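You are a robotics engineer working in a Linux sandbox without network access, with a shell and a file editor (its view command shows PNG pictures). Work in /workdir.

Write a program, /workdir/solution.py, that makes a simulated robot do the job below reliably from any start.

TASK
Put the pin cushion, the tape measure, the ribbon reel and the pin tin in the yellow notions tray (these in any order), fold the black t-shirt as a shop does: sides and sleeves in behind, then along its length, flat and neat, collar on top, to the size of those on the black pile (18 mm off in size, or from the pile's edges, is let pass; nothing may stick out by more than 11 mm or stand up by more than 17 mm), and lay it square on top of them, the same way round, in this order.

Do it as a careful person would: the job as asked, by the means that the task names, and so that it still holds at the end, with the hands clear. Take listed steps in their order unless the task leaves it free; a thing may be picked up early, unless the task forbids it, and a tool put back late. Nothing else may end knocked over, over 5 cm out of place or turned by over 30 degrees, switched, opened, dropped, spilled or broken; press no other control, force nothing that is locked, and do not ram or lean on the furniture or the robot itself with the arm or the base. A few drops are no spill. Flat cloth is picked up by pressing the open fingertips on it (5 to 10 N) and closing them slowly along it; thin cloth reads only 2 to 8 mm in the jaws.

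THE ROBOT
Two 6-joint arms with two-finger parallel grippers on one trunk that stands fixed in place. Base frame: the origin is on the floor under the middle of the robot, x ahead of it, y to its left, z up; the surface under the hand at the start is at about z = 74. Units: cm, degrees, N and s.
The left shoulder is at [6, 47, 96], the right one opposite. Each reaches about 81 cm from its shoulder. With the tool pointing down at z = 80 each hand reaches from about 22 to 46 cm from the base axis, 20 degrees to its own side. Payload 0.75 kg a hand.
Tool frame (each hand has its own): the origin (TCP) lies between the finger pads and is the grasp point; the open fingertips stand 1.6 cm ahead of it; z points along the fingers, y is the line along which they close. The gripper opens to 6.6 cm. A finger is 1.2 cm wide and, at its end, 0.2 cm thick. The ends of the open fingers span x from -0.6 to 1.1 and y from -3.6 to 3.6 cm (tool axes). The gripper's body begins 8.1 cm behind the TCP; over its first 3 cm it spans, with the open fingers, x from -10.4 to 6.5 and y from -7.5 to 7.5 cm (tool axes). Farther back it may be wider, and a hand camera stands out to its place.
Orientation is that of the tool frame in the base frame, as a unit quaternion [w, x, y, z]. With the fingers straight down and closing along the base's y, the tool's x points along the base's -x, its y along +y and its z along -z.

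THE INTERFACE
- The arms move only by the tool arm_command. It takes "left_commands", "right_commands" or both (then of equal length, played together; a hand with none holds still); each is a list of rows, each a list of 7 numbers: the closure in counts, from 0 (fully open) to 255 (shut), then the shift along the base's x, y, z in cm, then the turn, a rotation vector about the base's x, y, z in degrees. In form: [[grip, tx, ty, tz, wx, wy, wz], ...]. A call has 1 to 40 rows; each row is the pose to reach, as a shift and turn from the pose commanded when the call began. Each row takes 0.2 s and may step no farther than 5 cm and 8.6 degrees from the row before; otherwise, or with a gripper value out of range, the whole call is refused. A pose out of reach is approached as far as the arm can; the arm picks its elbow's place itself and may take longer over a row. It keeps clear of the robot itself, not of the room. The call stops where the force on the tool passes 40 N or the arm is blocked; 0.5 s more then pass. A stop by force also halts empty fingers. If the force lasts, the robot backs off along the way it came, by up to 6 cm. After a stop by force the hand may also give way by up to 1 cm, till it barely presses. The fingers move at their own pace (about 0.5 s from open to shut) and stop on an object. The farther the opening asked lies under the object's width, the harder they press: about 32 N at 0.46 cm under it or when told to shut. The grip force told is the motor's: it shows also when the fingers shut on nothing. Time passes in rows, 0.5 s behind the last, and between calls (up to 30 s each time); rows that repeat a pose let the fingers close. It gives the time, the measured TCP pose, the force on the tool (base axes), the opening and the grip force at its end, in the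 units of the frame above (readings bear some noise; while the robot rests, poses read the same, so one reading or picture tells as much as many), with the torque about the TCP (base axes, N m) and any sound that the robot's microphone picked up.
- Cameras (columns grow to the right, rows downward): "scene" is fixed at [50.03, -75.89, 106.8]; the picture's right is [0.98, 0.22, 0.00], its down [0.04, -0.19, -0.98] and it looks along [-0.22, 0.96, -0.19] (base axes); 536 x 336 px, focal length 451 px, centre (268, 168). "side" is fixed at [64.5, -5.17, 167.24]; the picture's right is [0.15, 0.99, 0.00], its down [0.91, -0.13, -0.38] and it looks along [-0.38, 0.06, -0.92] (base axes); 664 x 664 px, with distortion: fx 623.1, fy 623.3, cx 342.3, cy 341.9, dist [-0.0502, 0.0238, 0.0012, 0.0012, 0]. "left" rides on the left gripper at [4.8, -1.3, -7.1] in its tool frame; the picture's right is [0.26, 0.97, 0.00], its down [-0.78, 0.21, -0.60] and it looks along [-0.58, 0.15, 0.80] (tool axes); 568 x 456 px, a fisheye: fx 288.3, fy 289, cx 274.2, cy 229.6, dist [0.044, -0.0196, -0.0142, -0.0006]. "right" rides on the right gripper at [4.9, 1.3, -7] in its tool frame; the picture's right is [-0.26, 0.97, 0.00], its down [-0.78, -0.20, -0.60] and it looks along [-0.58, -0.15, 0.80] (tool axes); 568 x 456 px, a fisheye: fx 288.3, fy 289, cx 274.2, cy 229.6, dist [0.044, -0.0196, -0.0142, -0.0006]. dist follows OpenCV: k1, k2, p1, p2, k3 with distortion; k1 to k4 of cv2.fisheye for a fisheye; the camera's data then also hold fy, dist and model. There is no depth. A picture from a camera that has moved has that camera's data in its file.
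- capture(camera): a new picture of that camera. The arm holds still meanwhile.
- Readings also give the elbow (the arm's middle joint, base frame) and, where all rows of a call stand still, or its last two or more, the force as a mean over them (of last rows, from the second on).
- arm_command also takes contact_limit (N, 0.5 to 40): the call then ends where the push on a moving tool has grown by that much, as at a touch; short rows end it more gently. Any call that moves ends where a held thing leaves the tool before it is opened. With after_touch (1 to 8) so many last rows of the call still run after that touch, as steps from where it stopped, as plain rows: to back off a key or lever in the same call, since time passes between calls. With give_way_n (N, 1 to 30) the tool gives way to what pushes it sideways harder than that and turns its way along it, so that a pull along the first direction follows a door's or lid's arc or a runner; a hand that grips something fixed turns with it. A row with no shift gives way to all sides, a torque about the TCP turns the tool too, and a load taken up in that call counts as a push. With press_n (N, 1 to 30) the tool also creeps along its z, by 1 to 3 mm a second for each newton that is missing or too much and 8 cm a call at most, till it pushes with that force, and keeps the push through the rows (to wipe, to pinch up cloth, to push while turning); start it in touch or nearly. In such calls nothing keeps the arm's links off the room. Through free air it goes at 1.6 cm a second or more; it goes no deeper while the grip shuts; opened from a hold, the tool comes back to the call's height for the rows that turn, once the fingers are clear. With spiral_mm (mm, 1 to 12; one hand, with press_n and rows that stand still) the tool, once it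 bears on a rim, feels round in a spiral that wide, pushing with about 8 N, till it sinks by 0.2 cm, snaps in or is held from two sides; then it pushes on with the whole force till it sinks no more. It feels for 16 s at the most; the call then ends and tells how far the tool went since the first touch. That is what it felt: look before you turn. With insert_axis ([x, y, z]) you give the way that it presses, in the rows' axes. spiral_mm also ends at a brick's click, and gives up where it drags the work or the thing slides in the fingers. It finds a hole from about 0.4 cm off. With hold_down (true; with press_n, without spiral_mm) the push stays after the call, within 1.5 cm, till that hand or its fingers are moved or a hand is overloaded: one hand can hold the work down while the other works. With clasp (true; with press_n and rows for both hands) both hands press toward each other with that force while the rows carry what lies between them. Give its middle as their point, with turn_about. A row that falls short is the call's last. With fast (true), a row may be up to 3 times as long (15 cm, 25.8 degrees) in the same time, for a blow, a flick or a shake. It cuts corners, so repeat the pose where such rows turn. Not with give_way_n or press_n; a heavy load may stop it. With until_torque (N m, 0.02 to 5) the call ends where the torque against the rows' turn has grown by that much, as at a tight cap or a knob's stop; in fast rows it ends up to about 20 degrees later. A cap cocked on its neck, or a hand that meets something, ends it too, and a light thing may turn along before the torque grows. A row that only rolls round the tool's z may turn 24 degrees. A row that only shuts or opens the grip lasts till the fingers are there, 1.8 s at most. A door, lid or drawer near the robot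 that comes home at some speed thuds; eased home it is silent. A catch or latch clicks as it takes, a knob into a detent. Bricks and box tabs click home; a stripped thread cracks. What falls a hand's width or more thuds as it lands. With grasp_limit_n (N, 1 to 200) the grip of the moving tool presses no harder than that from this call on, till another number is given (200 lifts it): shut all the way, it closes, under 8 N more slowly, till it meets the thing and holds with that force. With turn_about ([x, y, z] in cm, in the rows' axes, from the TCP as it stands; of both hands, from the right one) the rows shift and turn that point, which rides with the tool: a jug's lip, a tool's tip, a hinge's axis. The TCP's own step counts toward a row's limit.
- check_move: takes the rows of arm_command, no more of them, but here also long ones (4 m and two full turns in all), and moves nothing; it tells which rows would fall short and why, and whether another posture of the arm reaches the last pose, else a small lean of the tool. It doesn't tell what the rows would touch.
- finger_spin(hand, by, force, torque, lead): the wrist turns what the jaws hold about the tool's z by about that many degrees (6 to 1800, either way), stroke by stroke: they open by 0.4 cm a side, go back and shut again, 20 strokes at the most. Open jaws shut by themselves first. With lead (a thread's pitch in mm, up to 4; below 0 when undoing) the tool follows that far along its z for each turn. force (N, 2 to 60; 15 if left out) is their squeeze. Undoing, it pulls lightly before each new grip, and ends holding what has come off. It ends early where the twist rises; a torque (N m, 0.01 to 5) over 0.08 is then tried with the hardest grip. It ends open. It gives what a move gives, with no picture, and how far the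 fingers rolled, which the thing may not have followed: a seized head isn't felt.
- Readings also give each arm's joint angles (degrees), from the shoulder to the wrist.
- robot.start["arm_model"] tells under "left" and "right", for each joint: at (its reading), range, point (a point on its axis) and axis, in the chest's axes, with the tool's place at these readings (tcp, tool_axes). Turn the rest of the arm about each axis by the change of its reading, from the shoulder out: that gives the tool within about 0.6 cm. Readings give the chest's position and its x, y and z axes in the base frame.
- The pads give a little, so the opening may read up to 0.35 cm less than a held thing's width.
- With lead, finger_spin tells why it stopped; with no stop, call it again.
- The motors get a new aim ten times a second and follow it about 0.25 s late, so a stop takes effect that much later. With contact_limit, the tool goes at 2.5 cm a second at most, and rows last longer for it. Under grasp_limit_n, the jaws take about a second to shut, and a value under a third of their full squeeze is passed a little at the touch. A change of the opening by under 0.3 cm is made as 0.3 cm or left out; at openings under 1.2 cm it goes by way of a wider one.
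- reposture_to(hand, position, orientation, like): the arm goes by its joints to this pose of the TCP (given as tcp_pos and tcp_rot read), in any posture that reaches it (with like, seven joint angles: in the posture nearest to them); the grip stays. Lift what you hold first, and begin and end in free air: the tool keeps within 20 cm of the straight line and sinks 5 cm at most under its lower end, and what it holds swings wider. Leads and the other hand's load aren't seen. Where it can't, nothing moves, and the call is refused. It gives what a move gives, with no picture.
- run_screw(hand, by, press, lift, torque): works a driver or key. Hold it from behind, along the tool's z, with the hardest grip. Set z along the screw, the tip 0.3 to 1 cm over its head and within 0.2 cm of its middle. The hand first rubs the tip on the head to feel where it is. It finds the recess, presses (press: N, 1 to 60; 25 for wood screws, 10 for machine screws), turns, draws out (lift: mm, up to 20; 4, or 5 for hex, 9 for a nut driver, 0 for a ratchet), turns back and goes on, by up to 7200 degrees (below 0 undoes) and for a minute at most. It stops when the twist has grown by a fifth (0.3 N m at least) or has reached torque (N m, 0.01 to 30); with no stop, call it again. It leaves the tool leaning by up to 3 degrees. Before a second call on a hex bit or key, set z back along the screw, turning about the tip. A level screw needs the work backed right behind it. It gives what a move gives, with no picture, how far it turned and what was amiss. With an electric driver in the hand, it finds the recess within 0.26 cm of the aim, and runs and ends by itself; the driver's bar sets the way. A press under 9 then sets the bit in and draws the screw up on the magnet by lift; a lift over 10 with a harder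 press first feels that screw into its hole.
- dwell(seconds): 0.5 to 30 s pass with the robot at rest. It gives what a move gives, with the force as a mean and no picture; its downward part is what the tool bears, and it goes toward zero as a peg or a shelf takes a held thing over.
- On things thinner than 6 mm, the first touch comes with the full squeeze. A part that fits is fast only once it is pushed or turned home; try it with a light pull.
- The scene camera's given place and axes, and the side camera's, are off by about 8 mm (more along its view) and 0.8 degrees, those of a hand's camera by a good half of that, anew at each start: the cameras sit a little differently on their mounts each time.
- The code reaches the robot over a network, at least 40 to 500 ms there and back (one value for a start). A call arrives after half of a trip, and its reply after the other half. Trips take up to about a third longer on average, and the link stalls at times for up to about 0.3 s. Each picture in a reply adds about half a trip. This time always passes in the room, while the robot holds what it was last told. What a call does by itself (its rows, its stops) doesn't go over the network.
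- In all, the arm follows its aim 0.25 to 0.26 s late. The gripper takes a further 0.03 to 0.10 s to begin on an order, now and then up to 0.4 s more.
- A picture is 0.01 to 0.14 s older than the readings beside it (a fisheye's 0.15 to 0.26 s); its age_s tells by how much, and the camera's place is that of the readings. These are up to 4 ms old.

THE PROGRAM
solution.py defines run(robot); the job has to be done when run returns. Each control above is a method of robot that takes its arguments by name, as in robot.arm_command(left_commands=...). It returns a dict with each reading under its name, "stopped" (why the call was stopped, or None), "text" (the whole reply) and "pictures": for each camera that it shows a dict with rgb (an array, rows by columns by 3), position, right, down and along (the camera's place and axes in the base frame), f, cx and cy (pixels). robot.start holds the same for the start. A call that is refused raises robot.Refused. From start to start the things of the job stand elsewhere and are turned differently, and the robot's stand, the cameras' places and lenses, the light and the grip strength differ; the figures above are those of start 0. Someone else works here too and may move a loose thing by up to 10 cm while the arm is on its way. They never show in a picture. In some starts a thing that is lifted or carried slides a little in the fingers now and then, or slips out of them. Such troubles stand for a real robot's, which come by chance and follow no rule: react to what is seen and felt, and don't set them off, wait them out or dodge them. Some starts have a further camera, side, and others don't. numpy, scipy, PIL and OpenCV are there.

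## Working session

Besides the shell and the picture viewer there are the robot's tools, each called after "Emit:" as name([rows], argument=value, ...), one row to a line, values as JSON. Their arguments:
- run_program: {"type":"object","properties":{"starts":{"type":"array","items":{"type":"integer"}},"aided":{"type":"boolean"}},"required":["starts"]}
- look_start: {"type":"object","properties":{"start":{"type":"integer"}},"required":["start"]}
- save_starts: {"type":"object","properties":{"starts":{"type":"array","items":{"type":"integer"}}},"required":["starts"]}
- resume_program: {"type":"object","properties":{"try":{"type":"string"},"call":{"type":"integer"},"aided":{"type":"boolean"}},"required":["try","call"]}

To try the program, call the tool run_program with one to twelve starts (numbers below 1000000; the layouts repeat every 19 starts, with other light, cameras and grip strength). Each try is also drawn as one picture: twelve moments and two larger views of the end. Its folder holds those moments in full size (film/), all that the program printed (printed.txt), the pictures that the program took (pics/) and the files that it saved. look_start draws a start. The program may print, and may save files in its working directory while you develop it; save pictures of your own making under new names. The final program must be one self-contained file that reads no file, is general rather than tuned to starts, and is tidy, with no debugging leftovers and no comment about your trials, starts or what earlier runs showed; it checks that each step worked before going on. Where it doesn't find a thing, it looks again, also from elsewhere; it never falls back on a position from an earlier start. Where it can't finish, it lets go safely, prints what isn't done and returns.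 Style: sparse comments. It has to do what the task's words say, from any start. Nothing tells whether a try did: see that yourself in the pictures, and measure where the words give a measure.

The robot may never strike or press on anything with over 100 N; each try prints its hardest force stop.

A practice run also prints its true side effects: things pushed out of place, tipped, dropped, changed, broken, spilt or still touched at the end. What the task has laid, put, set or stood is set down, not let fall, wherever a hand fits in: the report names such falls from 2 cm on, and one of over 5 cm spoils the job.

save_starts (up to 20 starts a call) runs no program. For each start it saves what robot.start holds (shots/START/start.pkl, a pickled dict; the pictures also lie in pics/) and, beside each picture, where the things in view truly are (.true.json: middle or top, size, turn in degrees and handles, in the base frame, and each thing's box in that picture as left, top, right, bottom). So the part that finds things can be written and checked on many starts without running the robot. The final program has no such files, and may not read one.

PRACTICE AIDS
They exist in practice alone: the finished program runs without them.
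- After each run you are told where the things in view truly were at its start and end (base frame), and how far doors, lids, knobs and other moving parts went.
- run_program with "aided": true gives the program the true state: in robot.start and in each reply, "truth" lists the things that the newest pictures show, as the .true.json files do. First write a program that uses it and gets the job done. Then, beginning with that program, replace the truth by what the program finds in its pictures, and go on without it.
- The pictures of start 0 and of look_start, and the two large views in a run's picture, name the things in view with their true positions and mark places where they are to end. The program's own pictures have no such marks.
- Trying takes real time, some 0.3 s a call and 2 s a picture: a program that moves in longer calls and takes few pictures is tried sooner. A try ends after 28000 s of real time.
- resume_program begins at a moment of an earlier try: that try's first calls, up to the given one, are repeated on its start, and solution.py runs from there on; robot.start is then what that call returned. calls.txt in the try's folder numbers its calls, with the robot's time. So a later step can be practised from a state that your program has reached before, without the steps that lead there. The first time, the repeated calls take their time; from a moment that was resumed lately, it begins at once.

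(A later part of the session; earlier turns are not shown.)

View /workdir/tmp/a.png

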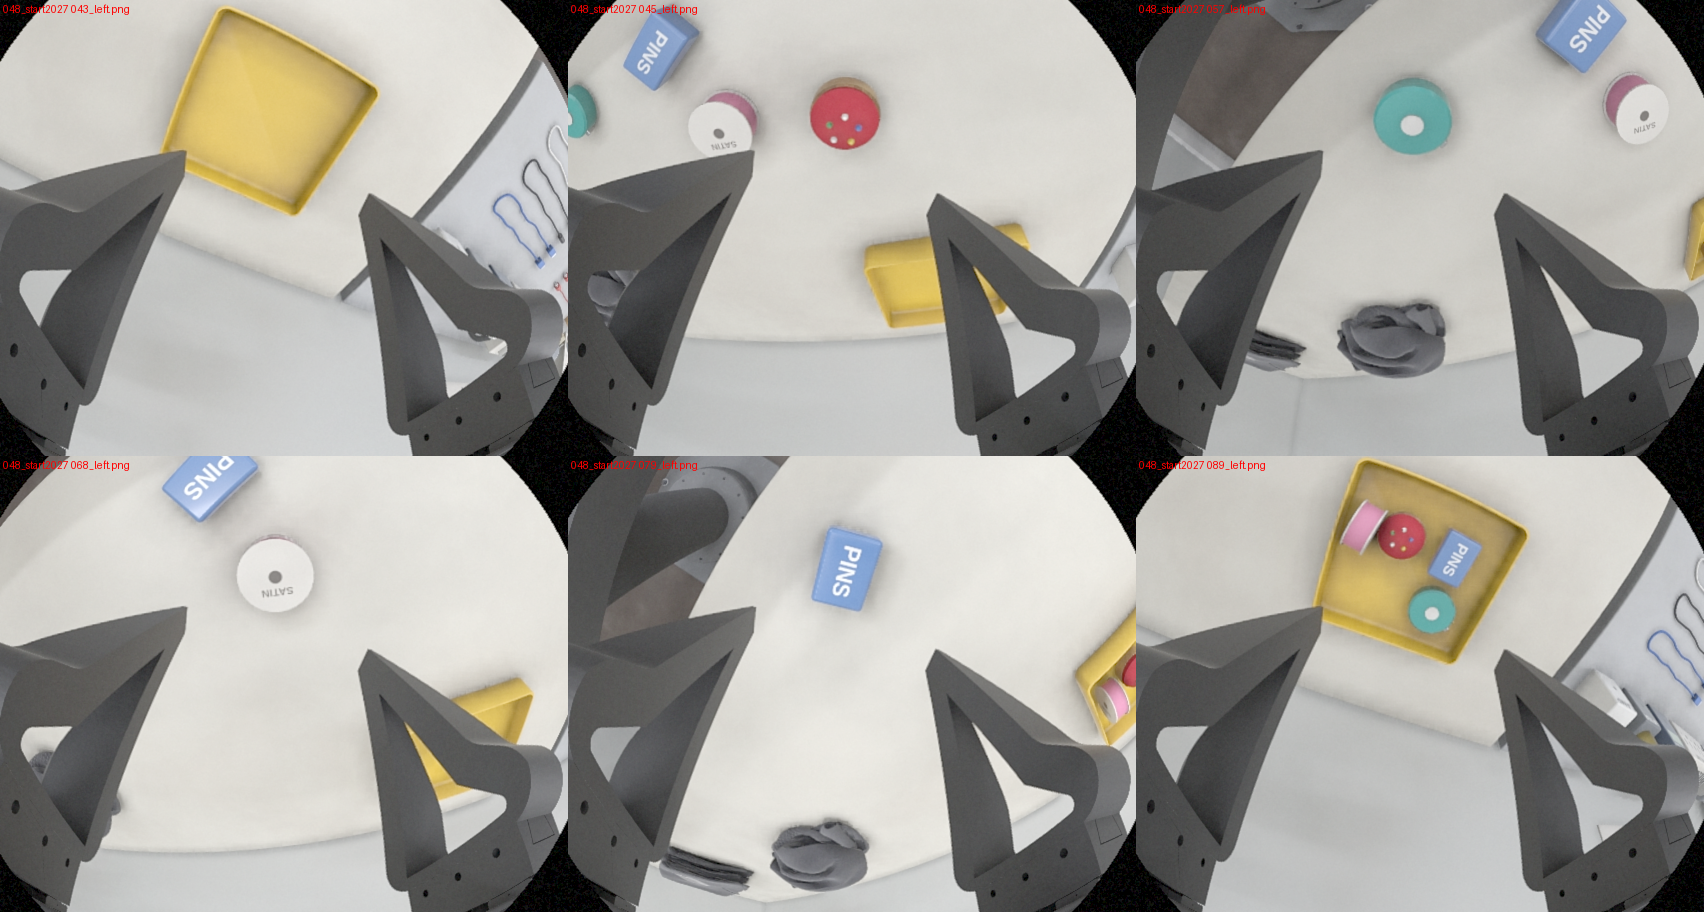

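```bash
cd /workdir; grep -n -v " pic left\| pic right" runs/048_start2025/log.txt | cut -c1-210 | awk -F'#' '{print}' | sed -n '/STEP/,$p' | head -230
```

```text
89:[ 194] STEP
90:[ 196] #79 t=128.1 l 7 to [36.0, 14.0, 112.0] tilt 0 err [0.4, 0.1, -0.0] F [-5, 4, -4] w 6.59   
91:[ 196] #79 t=128.1 r 7 to [36.0, -14.0, 112.0] tilt 0 err [0.0, 0.4, -0.3] F [-4, -3, -3] w 6.59   
94:[ 202] #82 pic side {'own_corners': [[50.3, -25.1, 74.2], [56.6, -30.5, 74.4], [56.0, -36.2, 74.1], [53.1, -18.4, 74.1]], 'neck': [67.6, -31.1, 74.9], 'lies_open': 0.17, 'top_z': 82.8}
95:[ 202] hem? []
96:[ 202] diagonal? {'left': [50.9, -16.6], 'right': [57.8, -39.1]} 12.93 2.78
97:[ 205] #83 t=131.3 l 6 to [34.0, 32.0, 104.0] tilt 0 err [0.5, -0.1, 0.6] F [4, -1, 3] w 6.59   
98:[ 207] #84 t=133.8 r 8 to [53.2, -27.0, 103.0] tilt 0 err [0.3, 0.2, 0.1] F [-5, -3, -3] w 6.59   
100:[ 225] #86 t=138.7 r 15 to [61.4, -38.0, 73.8] tilt 0 err [0.0, 0.3, 0.0] F [2, 1, 1] w 5.7   
101:[ 245] #87 t=140.7 r 6 to [61.4, -38.0, 74.1] tilt 0 err [-0.1, 0.1, -0.4] F [2, -1, -1] w 0.18 {'grasp_limit_n': 200}  
102:[ 245] STEP
103:[ 347] #88 t=149.4 r 40 to [36.0, -45.2, 91.0] tilt 14 err [1.9, 13.2, 9.8] F [3, 2, 0] w 0.16   
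104:[ 347] #88 t=149.4 l 40 to [39.0, 5.0, 104.0] tilt 5 err [-1.1, 7.5, 0.3] F [-3, 3, -2] w 6.59   
105:[ 367] #89 t=151.4 r 6 to [36.0, -45.2, 91.0] tilt 14 err [-0.3, 0.3, 0.0] F [0, 1, 1] w 0.16   
106:[ 367] #89 t=151.4 l 6 to [39.0, 5.0, 104.0] tilt 5 err [0.3, 0.1, 0.3] F [0, -1, 0] w 6.59   
108:[ 372] LOWEST left [39.8, -2.5]
109:[ 377] #91 pic side {'own_corners': [[40.4, -9.4, 74.2], [32.9, -17.5, 78.0], [35.3, -47.2, 85.3], [38.9, -4.3, 74.1]], 'neck': [41.0, -22.8, 77.7], 'lies_open': 0.26, 'top_z': 92.6}
110:[ 409] #92 t=156.6 l 18 to [39.5, -4.0, 74.0] tilt 11 err [0.1, 0.2, 0.2] F [-2, 2, 1] w 5.7   
111:[ 427] #93 t=158.6 l 6 to [39.5, -4.0, 74.3] tilt 11 err [-0.0, 0.4, -0.2] F [0, 0, -1] w 0.22 {'grasp_limit_n': 200}  
112:[ 427] SPAN 46.75
113:[ 509] #94 t=167.0 l 38 to [36.0, 45.2, 91.0] tilt 14 err [0.2, 0.2, -0.0] F [0, -1, 1] w 0.22   
114:[ 509] #94 t=167.0 r 38 to [39.0, -5.0, 104.0] tilt 5 err [0.1, 0.2, -0.1] F [-4, -4, -3] w 6.59   
116:[ 514] LOWEST right [40.4, 0.2]
117:[ 520] #96 pic side {'own_corners': [[49.6, 17.4, 74.2], [44.8, 7.4, 74.9], [41.5, 0.7, 75.0], [37.2, 45.3, 90.2]], 'neck': [47.6, 26.9, 76.6], 'lies_open': 0.27, 'top_z': 92.5}
118:[ 559] #97 t=172.1 r 17 to [40.3, 1.7, 73.9] tilt 5 err [-0.0, 0.2, 0.4] F [2, 1, 1] w 5.7   
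119:[ 578] #98 t=174.1 r 6 to [40.3, 1.7, 74.2] tilt 5 err [-0.1, 0.1, 0.1] F [-1, 0, 0] w 0.3 {'grasp_limit_n': 200}  
120:[ 578] SPAN 48.77
121:[ 603] #99 t=175.9 l 5 to [36.0, 45.2, 92.0] tilt 14 err [0.1, 0.2, 0.3] F [1, 0, -1] w 0.22   
122:[ 603] #99 t=175.9 r 5 to [40.3, 1.7, 92.0] tilt 8 err [0.0, 0.2, -0.3] F [1, 1, -2] w 0.3   
123:[ 684] #100 t=182.9 l 30 to [32.5, 24.4, 76.0] tilt 9 err [0.3, 0.2, 0.3] F [0, -1, 1] w 0.22   
124:[ 684] #100 t=182.9 r 30 to [32.5, -24.4, 76.0] tilt 9 err [0.1, -0.1, 0.0] F [1, 0, 1] w 0.29   
125:[ 695] #101 t=184.5 l 3 to [32.5, 24.4, 83.0] tilt 9 err [0.1, -0.0, 0.5] F [1, 0, -2] w 4.02   
126:[ 695] #101 t=184.5 r 3 to [32.5, -24.4, 83.0] tilt 9 err [-0.1, 0.1, 0.0] F [0, 0, -2] w 3.98   
127:[ 695] STEP
128:[ 698] #102 t=187.2 l 10 to [36.0, 14.0, 112.0] tilt 0 err [0.0, 0.2, 0.2] F [-4, 4, -3] w 6.59   
129:[ 698] #102 t=187.2 r 10 to [36.0, -14.0, 112.0] tilt 0 err [0.0, 0.0, -0.0] F [-2, -3, -3] w 6.59   
132:[ 703] #105 pic side {'own_corners': [[69.5, 17.0, 74.2], [68.9, -17.4, 75.1], [33.4, -26.6, 75.6], [34.8, 23.8, 75.0]], 'neck': [44.6, -0.7, 75.4], 'lies_open': 0.77, 'top_z': 76.9}
133:[ 703] flat? [70.67, -0.29, 0.07] [1.66, 10.72, 12.03] 0.0
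134:[ 703] hem? [[0.4, [68.9, -0.4], -1.02, 16.8], [0.4, [68.9, -0.4], -1.02, 16.8]]
135:[ 710] #106 t=192.1 l 14 to [60.1, 10.8, 74.3] tilt 34 err [0.2, -0.2, 0.2] F [-4, 2, 1] w 2.05   
136:[ 710] #106 t=192.1 r 14 to [59.7, -11.2, 74.3] tilt 34 err [0.1, 0.1, 0.1] F [-3, -2, 1] w 2.03   
137:[ 745] #107 t=194.9 l 10 to [50.0, 11.0, 80.3] tilt 27 err [0.0, 0.2, -0.1] F [1, -1, -3] w 2.05   
138:[ 745] #107 t=194.9 r 10 to [50.0, -11.0, 80.3] tilt 27 err [-0.1, 0.1, -0.1] F [0, 0, -1] w 2.03   
139:[ 745] STEP
140:[ 754] #108 t=197.8 l 11 to [36.0, 14.0, 112.0] tilt 0 err [-0.1, 0.1, 0.2] F [-4, 5, -4] w 6.59   
141:[ 754] #108 t=197.8 r 11 to [36.0, -14.0, 112.0] tilt 0 err [-0.1, 0.2, 0.0] F [-1, -2, -1] w 6.59   
144:[ 762] #111 pic side {'own_corners': [[61.0, 17.8, 74.2], [60.1, -16.9, 75.2], [33.4, -26.6, 75.6], [34.8, 23.8, 75.0]], 'neck': [44.5, -0.8, 75.3], 'lies_open': 0.61, 'top_z': 77.7}
145:[ 762] flat? [61.83, 2.66, 8.54] [2.17, 11.67, 17.35] 0.0
146:[ 762] hem? [[0.25, [60.35, 0.35], -0.51, 16.95], [0.25, [60.35, 0.35], -0.51, 16.95]]
147:[ 774] #112 t=203.0 l 15 to [60.2, 16.5, 74.1] tilt 17 err [0.1, 0.1, 0.0] F [-7, 3, 1] w 2.61   
148:[ 774] #112 t=203.0 r 15 to [59.7, -15.7, 74.3] tilt 32 err [0.2, 0.0, 0.2] F [-5, -3, 1] w 2.61   
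149:[ 801] #113 t=204.8 l 5 to [59.5, 16.4, 74.1] tilt 17 err [0.5, 0.2, 0.0] F [8, -4, 0] w 0.18 {'grasp_limit_n': 200}  
150:[ 801] #113 t=204.8 r 5 to [59.1, -15.7, 74.3] tilt 32 err [0.2, -0.0, 0.1] F [6, 2, 0] w 0.14 {'grasp_limit_n': 200}  
151:[ 826] #114 t=206.5 l 4 to [59.5, 16.4, 88.0] tilt 17 err [0.6, 0.2, -0.4] F [0, 0, -2] w 0.18   
152:[ 826] #114 t=206.5 r 4 to [59.1, -15.7, 88.0] tilt 32 err [0.1, 0.2, 0.1] F [2, 0, -2] w 0.14   
153:[ 861] #115 t=209.3 l 10 to [48.0, 16.3, 125.0] tilt 59 err [0.3, -0.1, 0.1] F [2, 0, -2] w 0.18   
154:[ 861] #115 t=209.3 r 10 to [48.0, -16.3, 125.0] tilt 59 err [-0.0, 0.0, 0.1] F [0, 1, -1] w 0.11   
155:[ 914] #116 t=215.2 l 25 to [24.5, 16.3, 75.3] tilt 0 err [0.2, 0.0, 0.1] F [0, 1, 1] w 0.18   
156:[ 914] #116 t=215.2 r 25 to [24.5, -16.3, 75.3] tilt 0 err [0.1, 0.2, 0.1] F [0, -2, 0] w 0.11   
157:[ 930] #117 t=217.2 l 5 to [23.0, 16.3, 82.3] tilt 0 err [0.3, 0.1, 0.3] F [0, 0, -3] w 2.37   
158:[ 930] #117 t=217.2 r 5 to [23.0, -16.3, 82.3] tilt 0 err [0.1, 0.3, 0.3] F [1, -1, -2] w 2.42   
159:[ 930] STEP
160:[ 949] #118 t=220.6 l 13 to [36.0, 14.0, 112.0] tilt 0 err [0.1, 0.4, 0.2] F [-4, 4, -4] w 6.58   
161:[ 949] #118 t=220.6 r 13 to [36.0, -14.0, 112.0] tilt 0 err [0.2, 0.3, -0.1] F [-5, -3, -4] w 6.59   
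164:[ 956] #121 pic side {'own_corners': [[26.3, 15.9, 70.8], [26.9, -17.3, 69.8], [63.5, -21.9, 77.1], [61.0, 24.2, 74.8]], 'neck': [71.2, -0.9, 74.2], 'lies_open': 0.89, 'top_z': 77.2}
165:[ 956] flat? [71.62, 0.12, 1.18] [0.3, 0.72, 1.42] 45.18
166:[ 964] #122 t=225.4 r 14 to [32.8, 10.3, 74.0] tilt 14 err [0.0, 0.3, 0.5] F [1, 1, 1] w 5.7   
167:[ 990] #123 t=227.6 r 6 to [32.8, 10.3, 74.3] tilt 14 err [0.0, 0.1, 0.0] F [0, -1, 0] w 0.22 {'grasp_limit_n': 200}  
168:[ 990] STEP
169:[1096] #124 t=236.0 r 38 to [36.0, -45.2, 91.0] tilt 14 err [0.1, 0.2, 0.0] F [0, -1, 1] w 0.21   
170:[1096] #124 t=236.0 l 38 to [39.0, 5.0, 104.0] tilt 5 err [0.3, 0.1, 0.3] F [2, -1, 2] w 6.58   
172:[1101] LOWEST left [36.2, -11.5]
173:[1109] #126 pic side {'own_corners': [[34.7, -39.7, 85.0], [30.0, -25.8, 74.2], [34.8, -13.7, 74.1], [34.1, -22.6, 78.1]], 'neck': [45.4, -13.7, 75.1], 'lies_open': 0.25, 'top_z': 92.0}
174:[1159] #127 t=240.9 l 16 to [36.4, -13.0, 74.2] tilt 29 err [0.1, 0.1, 0.3] F [-3, 4, 1] w 5.66   
175:[1178] #128 t=242.9 l 6 to [36.4, -13.0, 74.6] tilt 29 err [0.2, 0.0, -0.1] F [4, -6, -1] w 0.32 {'grasp_limit_n': 200}  
176:[1178] SPAN 38.01
177:[1261] #129 t=251.4 l 38 to [36.0, 45.2, 91.0] tilt 14 err [-0.1, -0.1, 0.1] F [-1, 0, 1] w 0.29   
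178:[1261] #129 t=251.4 r 38 to [39.0, -5.0, 104.0] tilt 5 err [0.2, 0.2, 0.1] F [-5, -6, -3] w 6.59   
180:[1265] LOWEST right [37.1, 1.4]
181:[1270] #131 pic side {'own_corners': [[37.2, 7.0, 75.2], [38.7, 18.1, 74.4], [35.5, 44.3, 90.4], [48.8, 7.9, 74.4]], 'neck': [41.1, 31.6, 74.2], 'lies_open': 0.36, 'top_z': 92.4}
182:[1304] #132 t=257.0 r 18 to [36.9, 2.9, 73.8] tilt 2 err [0.0, 0.3, 0.0] F [0, 0, 6] w 5.58   
183:[1320] #133 t=259.0 r 6 to [36.9, 2.9, 74.1] tilt 2 err [-0.2, 0.2, -0.2] F [4, 7, 1] w 0.48 {'grasp_limit_n': 200}  
184:[1320] SPAN 47.42
185:[1340] #134 t=260.8 l 5 to [36.0, 45.2, 92.0] tilt 14 err [0.2, 0.1, 0.4] F [2, 0, -3] w 0.29   
186:[1340] #134 t=260.8 r 5 to [36.9, 2.9, 92.0] tilt 5 err [0.0, 0.4, -0.3] F [0, 0, -2] w 0.46   
187:[1427] #135 t=267.8 l 30 to [32.5, 23.7, 76.0] tilt 9 err [0.4, 0.0, 0.1] F [1, 0, 1] w 0.29   
188:[1427] #135 t=267.8 r 30 to [32.5, -23.7, 76.0] tilt 9 err [0.2, 0.1, -0.2] F [1, 0, 2] w 0.46   
189:[1440] #136 t=269.3 l 3 to [32.5, 23.7, 83.0] tilt 9 err [0.3, 0.0, 0.0] F [0, 1, -2] w 3.98   
190:[1440] #136 t=269.3 r 3 to [32.5, -23.7, 83.0] tilt 9 err [0.1, 0.4, 0.2] F [0, 0, -2] w 3.97   
191:[1440] STEP
192:[1444] #137 t=272.1 l 10 to [36.0, 14.0, 112.0] tilt 0 err [0.2, 0.2, 0.1] F [-4, 4, -4] w 6.58   
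193:[1444] #137 t=272.1 r 10 to [36.0, -14.0, 112.0] tilt 0 err [0.2, 0.2, 0.1] F [-3, -4, -3] w 6.54   
196:[1450] #140 pic side {'own_corners': [[33.0, -19.9, 76.4], [46.8, -7.8, 74.2], [34.2, 25.0, 74.6], [63.7, -15.2, 74.7]], 'neck': [56.8, 11.4, 74.2], 'lies_open': 0.62, 'top_z': 77.5}
197:[1450] flat? [58.1, 10.27, 32.68] [1.01, 13.13, 17.32] 0.0
198:[1450] hem? []
199:[1450] diagonal? {'left': [32.3, 24.8], 'right': [32.0, -25.3]} 32.04 -14.36
200:[1457] #141 t=277.0 l 14 to [33.3, 23.6, 74.1] tilt 0 err [0.2, 0.0, 0.3] F [1, -1, 2] w 5.58   
201:[1457] #141 t=277.0 r 14 to [62.7, -14.1, 74.4] tilt 38 err [0.3, 0.2, 0.3] F [-2, -2, 1] w 5.55   
202:[1469] #142 t=279.0 l 6 to [33.3, 23.6, 74.4] tilt 0 err [0.1, 0.2, 0.0] F [1, -2, -3] w 0.43 {'grasp_limit_n': 200}  
203:[1469] #142 t=279.0 r 6 to [62.7, -14.1, 74.7] tilt 38 err [0.3, 0.2, -0.1] F [2, 1, -2] w 0.19 {'grasp_limit_n': 200}  
204:[1483] #143 t=280.9 l 5 to [33.3, 23.6, 92.0] tilt 0 err [0.1, 0.2, 0.4] F [1, 0, -2] w 0.43   
205:[1483] #143 t=280.9 r 5 to [62.7, -14.1, 92.0] tilt 38 err [0.1, 0.2, -0.3] F [0, 0, -2] w 0.19   
206:[1528] #144 t=287.6 l 29 to [27.5, 24.2, 76.0] tilt 9 err [0.4, 0.4, 0.2] F [0, -2, 1] w 0.42   
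207:[1528] #144 t=287.6 r 29 to [27.5, -24.2, 76.0] tilt 9 err [-0.1, 0.1, 0.3] F [0, 1, 0] w 0.19   
208:[1539] #145 t=289.1 l 3 to [27.5, 24.2, 83.0] tilt 9 err [0.4, 0.3, 0.2] F [0, 0, -2] w 4.02   
209:[1539] #145 t=289.1 r 3 to [27.5, -24.2, 83.0] tilt 9 err [-0.1, 0.3, 0.4] F [0, 0, -2] w 4.0   
210:[1539] STEP
211:[1544] #146 t=291.9 l 10 to [36.0, 14.0, 112.0] tilt 0 err [0.1, -0.1, 0.0] F [-3, 4, -4] w 6.59   
212:[1544] #146 t=291.9 r 10 to [36.0, -14.0, 112.0] tilt 0 err [0.2, 0.4, -0.2] F [-3, -3, -3] w 6.59   
215:[1550] #149 pic side {'own_corners': [[60.0, -18.6, 74.6], [59.4, 14.9, 74.8], [27.9, 23.8, 72.7], [28.1, -26.3, 75.1]], 'neck': [35.1, -1.0, 76.1], 'lies_open': 0.69, 'top_z': 78.1}
216:[1550] flat? [61.26, -2.31, -0.01] [1.14, 4.76, 6.49] 0.0
217:[1550] hem? [[0.55, [59.6, -2.35], 1.03, 16.65], [0.4, [59.45, -2.5], 0.51, 16.8]]
218:[1558] #150 t=297.2 l 15 to [58.2, 14.0, 74.1] tilt 20 err [0.0, 0.3, 0.3] F [-5, 3, 0] w 2.58   
219:[1558] #150 t=297.2 r 15 to [59.7, -17.8, 74.2] tilt 27 err [0.2, 0.1, 0.2] F [-6, -2, 2] w 2.59   
220:[1581] #151 t=299.0 l 5 to [57.6, 13.9, 74.1] tilt 20 err [0.3, 0.2, 0.1] F [8, -3, -2] w 0.0 {'grasp_limit_n': 200}  
221:[1581] #151 t=299.0 r 5 to [59.0, -17.8, 74.2] tilt 27 err [0.3, 0.2, 0.1] F [7, 2, -2] w 0.19 {'grasp_limit_n': 200}  
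222:[1602] #152 t=300.6 l 4 to [57.8, 13.2, 74.0] tilt 20 err [0.2, -0.0, 0.7] F [-3, 2, 1] w 3.6   
223:[1628] #153 t=302.4 l 5 to [56.9, 13.2, 74.0] tilt 20 err [0.3, 0.2, 0.2] F [7, -4, -1] w 0.0 {'grasp_limit_n': 200}  
224:[1647] #154 t=304.0 l 4 to [57.3, 12.5, 73.9] tilt 20 err [0.4, -0.1, 0.8] F [-1, 1, 1] w 4.59   
225:[1668] #155 t=305.8 l 5 to [56.2, 12.5, 73.9] tilt 20 err [0.4, 0.1, 0.2] F [6, -4, 1] w 0.21 {'grasp_limit_n': 200}  
226:[1686] #156 t=307.6 l 4 to [56.2, 12.5, 88.0] tilt 20 err [0.3, -0.2, 0.2] F [4, -3, -1] w 0.21   
227:[1686] #156 t=307.6 r 4 to [59.0, -17.8, 88.0] tilt 27 err [0.3, 0.5, -0.2] F [0, -1, -2] w 0.19   
228:[1714] #157 t=310.4 l 10 to [48.0, 15.5, 125.0] tilt 59 err [0.0, 0.0, 0.2] F [1, 0, -2] w 0.21   
229:[1714] #157 t=310.4 r 10 to [48.0, -15.5, 125.0] tilt 59 err [0.2, 0.5, 0.1] F [1, 0, -2] w 0.19   
230:[1757] #158 t=316.3 l 25 to [24.5, 15.5, 75.3] tilt 0 err [0.3, 0.0, 0.3] F [0, 0, 0] w 0.21   
231:[1757] #158 t=316.3 r 25 to [24.5, -15.5, 75.3] tilt 0 err [0.1, 0.2, -0.1] F [0, -1, 1] w 0.19   
232:[1769] #159 t=318.3 l 5 to [23.0, 15.5, 82.3] tilt 0 err [0.2, 0.1, 0.2] F [0, 1, -2] w 2.42   
233:[1769] #159 t=318.3 r 5 to [23.0, -15.5, 82.3] tilt 0 err [0.1, 0.3, 0.1] F [0, 0, -1] w 2.38   
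234:[1769] STEP
235:[1780] #160 t=321.7 l 13 to [36.0, 14.0, 112.0] tilt 0 err [0.0, 0.1, 0.1] F [-4, 4, -4] w 6.59   
236:[1780] #160 t=321.7 r 13 to [36.0, -14.0, 112.0] tilt 0 err [0.0, 0.2, -0.0] F [-2, -3, -3] w 6.59   
239:[1786] #163 pic side {'own_corners': [[26.3, -14.6, 69.1], [25.5, 16.4, 70.2], [58.2, 23.6, 74.1], [60.6, -24.5, 74.1]], 'neck': [70.9, 1.1, 74.2], 'lies_open': 0.86, 'top_z': 76.9}
240:[1786] flat? [70.24, 0.02, -1.45] [0.41, 1.01, 2.73] 0.0
241:[1786] FLAT
242:[1790] #164 t=326.1 l 12 to [39.1, 12.8, 74.3] tilt 20 err [0.1, 0.2, 0.2] F [-3, 2, 1] w 2.02   
243:[1790] #164 t=326.1 r 12 to [38.4, -11.2, 74.3] tilt 20 err [0.0, 0.2, -0.0] F [-3, -2, 2] w 2.02   
244:[1808] #165 t=328.5 l 8 to [33.0, 12.0, 80.3] tilt 17 err [0.1, 0.1, 0.2] F [1, 0, -2] w 2.02   
245:[1808] #165 t=328.5 r 8 to [33.0, -12.0, 80.3] tilt 17 err [-0.0, 0.1, 0.1] F [0, 0, -2] w 2.02   
246:[1813] #166 t=331.3 l 10 to [36.0, 14.0, 112.0] tilt 0 err [0.1, 0.2, 0.3] F [-4, 4, -3] w 6.59   
247:[1813] #166 t=331.3 r 10 to [36.0, -14.0, 112.0] tilt 0 err [0.0, -0.1, -0.0] F [-4, -3, -4] w 6.58   
250:[1817] flat? [69.28, 0.17, -0.86] [0.42, 0.97, 2.53] 0.0
251:[1822] #169 t=335.4 l 12 to [38.0, 12.6, 74.3] tilt 20 err [0.3, 0.1, 0.3] F [-1, 1, 1] w 1.95   
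252:[1822] #169 t=335.4 r 12 to [37.6, -11.4, 74.3] tilt 20 err [-0.1, -0.0, 0.1] F [-2, -2, 2] w 2.02   
253:[1839] #170 t=337.7 l 7 to [33.0, 12.0, 80.3] tilt 17 err [0.4, 0.3, 0.4] F [0, 0, -2] w 1.95   
254:[1839] #170 t=337.7 r 7 to [33.0, -12.0, 80.3] tilt 17 err [-0.0, 0.1, 0.2] F [0, -1, -2] w 2.02   
255:[1842] #171 t=340.5 l 10 to [36.0, 14.0, 112.0] tilt 0 err [-0.1, -0.1, 0.2] F [-3, 3, -3] w 6.59   
256:[1842] #171 t=340.5 r 10 to [36.0, -14.0, 112.0] tilt 0 err [0.0, 0.2, -0.4] F [-3, -3, -4] w 6.59   
259:[1846] flat? [68.85, -0.06, -1.16] [0.38, 0.96, 2.28] 0.0
260:[1853] #174 t=344.8 l 12 to [37.6, 12.6, 74.3] tilt 18 err [0.2, 0.2, 0.2] F [-3, 2, 1] w 2.03   
261:[1853] #174 t=344.8 r 12 to [37.1, -11.4, 74.3] tilt 20 err [-0.1, -0.0, 0.1] F [-2, -3, 1] w 2.02   
262:[1871] #175 t=347.0 l 7 to [33.0, 12.0, 80.3] tilt 17 err [0.0, 0.1, 0.1] F [-1, 0, -2] w 2.03   
263:[1871] #175 t=347.0 r 7 to [33.0, -12.0, 80.3] tilt 17 err [-0.1, 0.2, 0.1] F [0, 0, -2] w 2.02   
264:[1878] #176 t=349.9 l 10 to [36.0, 14.0, 112.0] tilt 0 err [0.2, 0.2, 0.2] F [-4, 4, -3] w 6.59   
265:[1878] #176 t=349.9 r 10 to [36.0, -14.0, 112.0] tilt 0 err [0.4, 0.6, 0.1] F [-4, -4, -4] w 6.59   
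268:[1882] flat? [68.04, -0.07, -1.16] [0.37, 0.93, 2.36] 0.0
269:[1889] #179 t=354.5 l 15 to [56.2, 24.2, 73.8] tilt 0 err [0.3, 0.3, 0.3] F [2, 0, 2] w 2.78   
270:[1904] #180 t=356.3 l 5 to [56.0, 23.5, 73.8] tilt 0 err [0.4, 0.2, 0.5] F [-4, 2, 1] w 0.19 {'grasp_limit_n': 200}  
271:[1950] #181 t=360.3 l 16 to [55.5, -2.2, 75.3] tilt 32 err [0.3, 0.2, 0.4] F [0, 0, 1] w 0.19   
272:[1967] #182 t=362.3 l 4 to [55.5, -2.2, 82.3] tilt 32 err [0.2, 0.2, 0.3] F [1, -1, -2] w 2.5   
273:[1973] #183 t=365.5 l 12 to [36.0, 14.0, 112.0] tilt 0 err [-0.0, 0.3, 0.6] F [-1, 2, -3] w 6.59   
274:[1973] #183 t=365.5 r 12 to [36.0, -14.0, 112.0] tilt 0 err [0.5, 0.6, 0.2] F [-1, -2, -2] w 6.59   
277:[1977] SIDES [10.5, 10.5, 10.5, 10.7, 10.7, 10.9, 10.9, 10.9]
278:[1984] #186 t=370.1 r 14 to [57.3, -24.7, 73.8] tilt 0 err [-0.4, -0.1, -0.0] F [-3, -2, 3] w 2.78   
279:[2000] #187 t=371.9 r 5 to [57.1, -24.1, 73.8] tilt 0 err [0.1, 0.2, 0.1] F [-5, -2, 1] w 0.22 {'grasp_limit_n': 200}  
280:[2031] #188 t=376.1 r 17 to [57.7, 3.3, 78.6] tilt 40 err [0.1, 0.3, 0.5] F [1, 1, 1] w 0.21   
281:[2044] #189 t=378.1 r 4 to [57.7, 3.3, 85.6] tilt 40 err [0.1, 0.2, 0.3] F [0, 0, -1] w 2.51   
282:[2049] #190 t=381.3 l 12 to [36.0, 14.0, 112.0] tilt 0 err [-0.0, 0.3, 0.9] F [1, -1, -1] w 6.59   
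283:[2049] #190 t=381.3 r 12 to [36.0, -14.0, 112.0] tilt 0 err [-0.0, 0.3, 0.2] F [0, 0, -1] w 6.58   
286:[2053] SIDES [9.9, 10.2, 10.5, 10.3, 10.3, 10.1, 9.8, 9.9]
287:[2060] #193 t=385.6 l 13 to [51.7, 8.8, 74.7] tilt 30 err [0.1, -0.1, 0.5] F [-4, 2, 0] w 2.02   
288:[2060] #193 t=385.6 r 13 to [51.4, -8.2, 74.7] tilt 30 err [0.0, 0.2, 0.1] F [-4, -2, 1] w 1.97   
289:[2084] #194 t=388.6 l 11 to [63.5, 8.5, 80.7] tilt 33 err [0.2, 0.3, -0.2] F [0, 0, -2] w 2.02   
290:[2084] #194 t=388.6 r 11 to [63.5, -8.5, 80.7] tilt 33 err [0.3, 0.0, -0.6] F [0, 0, -3] w 1.97   
291:[2088] #195 t=392.0 l 13 to [36.0, 14.0, 112.0] tilt 0 err [0.3, 0.2, 0.5] F [-4, 4, -4] w 6.59   
292:[2088] #195 t=392.0 r 13 to [36.0, -14.0, 112.0] tilt 0 err [-0.1, 0.2, -0.3] F [-1, -2, -3] w 6.59   
295:[2091] HEM [29.15, 3.03] -3.52 13.25 14.05
296:[2091] CORNER left [-0.6, 12.15]
297:[2098] #198 t=396.2 l 13 to [29.8, 14.7, 74.0] tilt 0 err [0.2, 0.2, 0.2] F [1, 0, 3] w 2.82   
298:[2111] #199 t=398.0 l 5 to [30.0, 14.0, 74.0] tilt 0 err [0.2, 0.3, 0.2] F [-2, 3, 2] w 0.27 {'grasp_limit_n': 200}  
299:[2129] #200 t=400.4 l 8 to [30.5, 10.8, 75.3] tilt 14 err [0.2, 0.3, 0.2] F [-2, 4, 1] w 0.27   
300:[2141] #201 t=402.0 l 3 to [30.5, 10.8, 82.3] tilt 14 err [0.4, 0.2, -0.1] F [0, -1, -2] w 2.46   
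301:[2147] #202 t=404.8 l 10 to [36.0, 14.0, 112.0] tilt 0 err [0.2, 0.0, 0.2] F [-3, 4, -3] w 6.56   
302:[2147] #202 t=404.8 r 10 to [36.0, -14.0, 112.0] tilt 0 err [-0.0, 0.2, -0.1] F [0, -1, -2] w 6.59   
305:[2151] CORNER left [-0.51, 10.66]
306:[2151] CORNER left [-0.51, 10.66]
307:[2151] CORNER right [1.3, -18.69]
308:[2158] #205 t=409.4 r 13 to [29.8, -15.2, 74.0] tilt 0 err [-0.2, 0.2, 0.1] F [1, 0, 2] w 2.83   
309:[2171] #206 t=411.2 r 5 to [30.1, -14.6, 74.0] tilt 0 err [0.0, 0.2, 0.0] F [-2, -2, 1] w 0.0 {'grasp_limit_n': 200}  
310:[2182] #207 t=412.9 r 5 to [30.3, -14.9, 73.9] tilt 0 err [-0.0, 0.0, 0.1] F [0, -2, 1] w 3.81   
311:[2194] #208 t=414.8 r 5 to [30.6, -14.0, 73.9] tilt 0 err [0.1, 0.0, 0.0] F [-1, -3, 2] w 0.24 {'grasp_limit_n': 200}  
312:[2212] #209 t=417.3 r 9 to [29.9, 1.1, 75.3] tilt 13 err [-0.1, 0.1, 0.1] F [-1, -5, 1] w 0.24   
313:[2223] #210 t=419.1 r 4 to [29.9, 1.1, 82.3] tilt 13 err [0.1, 0.4, 0.1] F [0, 1, -2] w 2.54   
314:[2226] #211 t=422.1 l 11 to [36.0, 14.0, 112.0] tilt 0 err [0.2, -0.0, 0.2] F [-1, 2, -1] w 6.56   
315:[2226] #211 t=422.1 r 11 to [36.0, -14.0, 112.0] tilt 0 err [0.2, 0.5, 0.1] F [0, 0, -2] w 6.59   
318:[2230] CORNER right [1.03, -9.39]
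319:[2230] CORNER right [1.03, -9.39]
320:[2230] STRIP [48.8, 1.8] -4.15 40.93 20.75 {'left': -20.33, 'right': -19.16} [[7.7, 10.5, 10.5, 10.5, 10.5, 10.2, 9.9, 10.2, 10.8, 10.9, 0.2], [8.2, 10.0, 10.3, 10.6, 10.9, 10.9, 10.6, 10.5, 10.2, 9.9, 0.2]
321:[2231] #214 pic side {'own_corners': [[25.3, -0.5, 76.0], [27.8, 15.4, 69.6], [54.8, -1.2, 75.4], [57.6, 4.1, 75.3]], 'neck': [69.2, 1.6, 74.2], 'lies_open': 0.49, 'top_z': 77.5}
322:[2231] SLIP the sides are not folded in straight
323:[2233] #215 t=425.4 l 6 to [34.0, 32.0, 104.0] tilt 0 err [0.2, -0.3, 0.4] F [2, -2, 2] w 6.56   
324:[2235] #216 t=427.3 r 6 to [34.0, -32.0, 104.0] tilt 0 err [0.0, 0.5, 0.6] F [3, 2, 1] w 6.59   
325:[2235] STEP
326:[2238] #217 t=429.5 l 7 to [36.0, 14.0, 112.0] tilt 0 err [0.4, -0.0, 0.1] F [-3, 4, -4] w 6.56   
327:[2238] #217 t=429.5 r 7 to [36.0, -14.0, 112.0] tilt 0 err [-0.2, 0.7, -0.0] F [-3, -4, -3] w 6.59   
330:[2243] #220 pic side {'own_corners': [[25.3, -0.5, 76.0], [27.8, 15.4, 69.6], [54.8, -1.2, 75.4], [57.6, 4.1, 75.3]], 'neck': [69.2, 1.6, 74.2], 'lies_open': 0.49, 'top_z': 77.5}
331:[2243] hem? []
332:[2245] #221 t=432.7 l 6 to [34.0, 32.0, 104.0] tilt 0 err [0.4, 0.1, 0.6] F [3, -2, 2] w 6.56   
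333:[2248] #222 t=435.1 r 7 to [44.9, 1.2, 103.0] tilt 25 err [0.1, 0.1, 0.1] F [0, 0, 0] w 6.59   
335:[2259] #224 t=439.5 r 13 to [62.2, -7.3, 74.4] tilt 38 err [0.1, 0.1, 0.3] F [-3, -1, 1] w 5.7   
336:[2278] #225 t=441.5 r 6 to [62.2, -7.3, 74.7] tilt 38 err [0.2, 0.2, 0.2] F [-3, -1, 1] w 0.59 {'grasp_limit_n': 200}  
337:[2278] STEP
338:[2363] #226 t=449.9 r 38 to [36.0, -45.2, 91.0] tilt 14 err [-0.1, 0.2, -0.2] F [0, 0, 0] w 0.37   
339:[2363] #226 t=449.9 l 38 to [39.0, 5.0, 104.0] tilt 5 err [0.3, 0.3, 0.5] F [-4, 6, -5] w 6.56   
341:[2368] LOWEST left [44.9, -12.1]
342:[2372] #228 pic side {'own_corners': [[41.3, -16.1, 77.1], [43.7, -15.6, 74.2], [45.5, -20.2, 74.1], [38.1, -40.5, 81.1]], 'neck': [39.5, -45.0, 79.5], 'lies_open': 0.28, 'top_z': 92.6}
343:[2396] #229 t=454.3 l 14 to [44.4, -13.5, 74.4] tilt 43 err [0.1, -0.1, 0.6] F [-4, 5, 2] w 5.66   
344:[2413] #230 t=456.3 l 6 to [44.4, -13.5, 74.7] tilt 43 err [0.1, -0.1, 0.4] F [-2, 2, 1] w 0.61 {'grasp_limit_n': 200}  
345:[2413] SPAN 38.14
346:[2491] #231 t=464.7 l 38 to [36.0, 45.2, 91.0] tilt 14 err [0.1, 0.1, 0.2] F [0, 1, 1] w 0.54   
347:[2491] #231 t=464.7 r 38 to [39.0, -5.0, 104.0] tilt 5 err [0.1, 0.1, -0.2] F [-5, -5, -3] w 6.59   
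349:[2495] LOWEST right [47.0, 3.2]
350:[2499] #233 pic side {'own_corners': [[42.8, 23.0, 74.1], [36.9, 46.6, 89.4], [26.2, 25.0, 74.1], [49.5, 3.5, 74.9]], 'neck': [39.4, 19.4, 74.2], 'lies_open': 0.31, 'top_z': 93.0}
351:[2542] #234 t=470.5 r 18 to [46.9, 4.7, 74.4] tilt 39 err [0.2, 0.4, 0.2] F [-3, -3, 0] w 5.6   
352:[2564] #235 t=472.5 r 6 to [46.9, 4.7, 74.7] tilt 39 err [0.1, 0.3, -0.1] F [2, 2, -1] w 0.29 {'grasp_limit_n': 200}  
353:[2564] SPAN 46.89
354:[2654] #236 t=480.9 r 38 to [36.0, -45.2, 91.0] tilt 14 err [-0.0, 0.1, -0.1] F [0, 0, 1] w 0.29   
355:[2654] #236 t=480.9 l 38 to [39.0, 5.0, 104.0] tilt 5 err [0.4, 0.2, 0.3] F [-4, 6, -3] w 6.58   
357:[2659] LOWEST left [50.6, 2.0]
358:[2665] #238 pic side {'own_corners': [[42.4, -19.5, 74.1], [51.0, 2.1, 75.0], [40.9, -5.2, 74.8], [33.8, -46.0, 90.5]], 'neck': [34.9, -30.9, 74.2], 'lies_open': 0.39, 'top_z': 91.9}
359:[2708] #239 t=486.0 l 17 to [49.6, 0.8, 74.2] tilt 26 err [0.1, 0.2, 0.2] F [-4, 3, 1] w 5.66   
```

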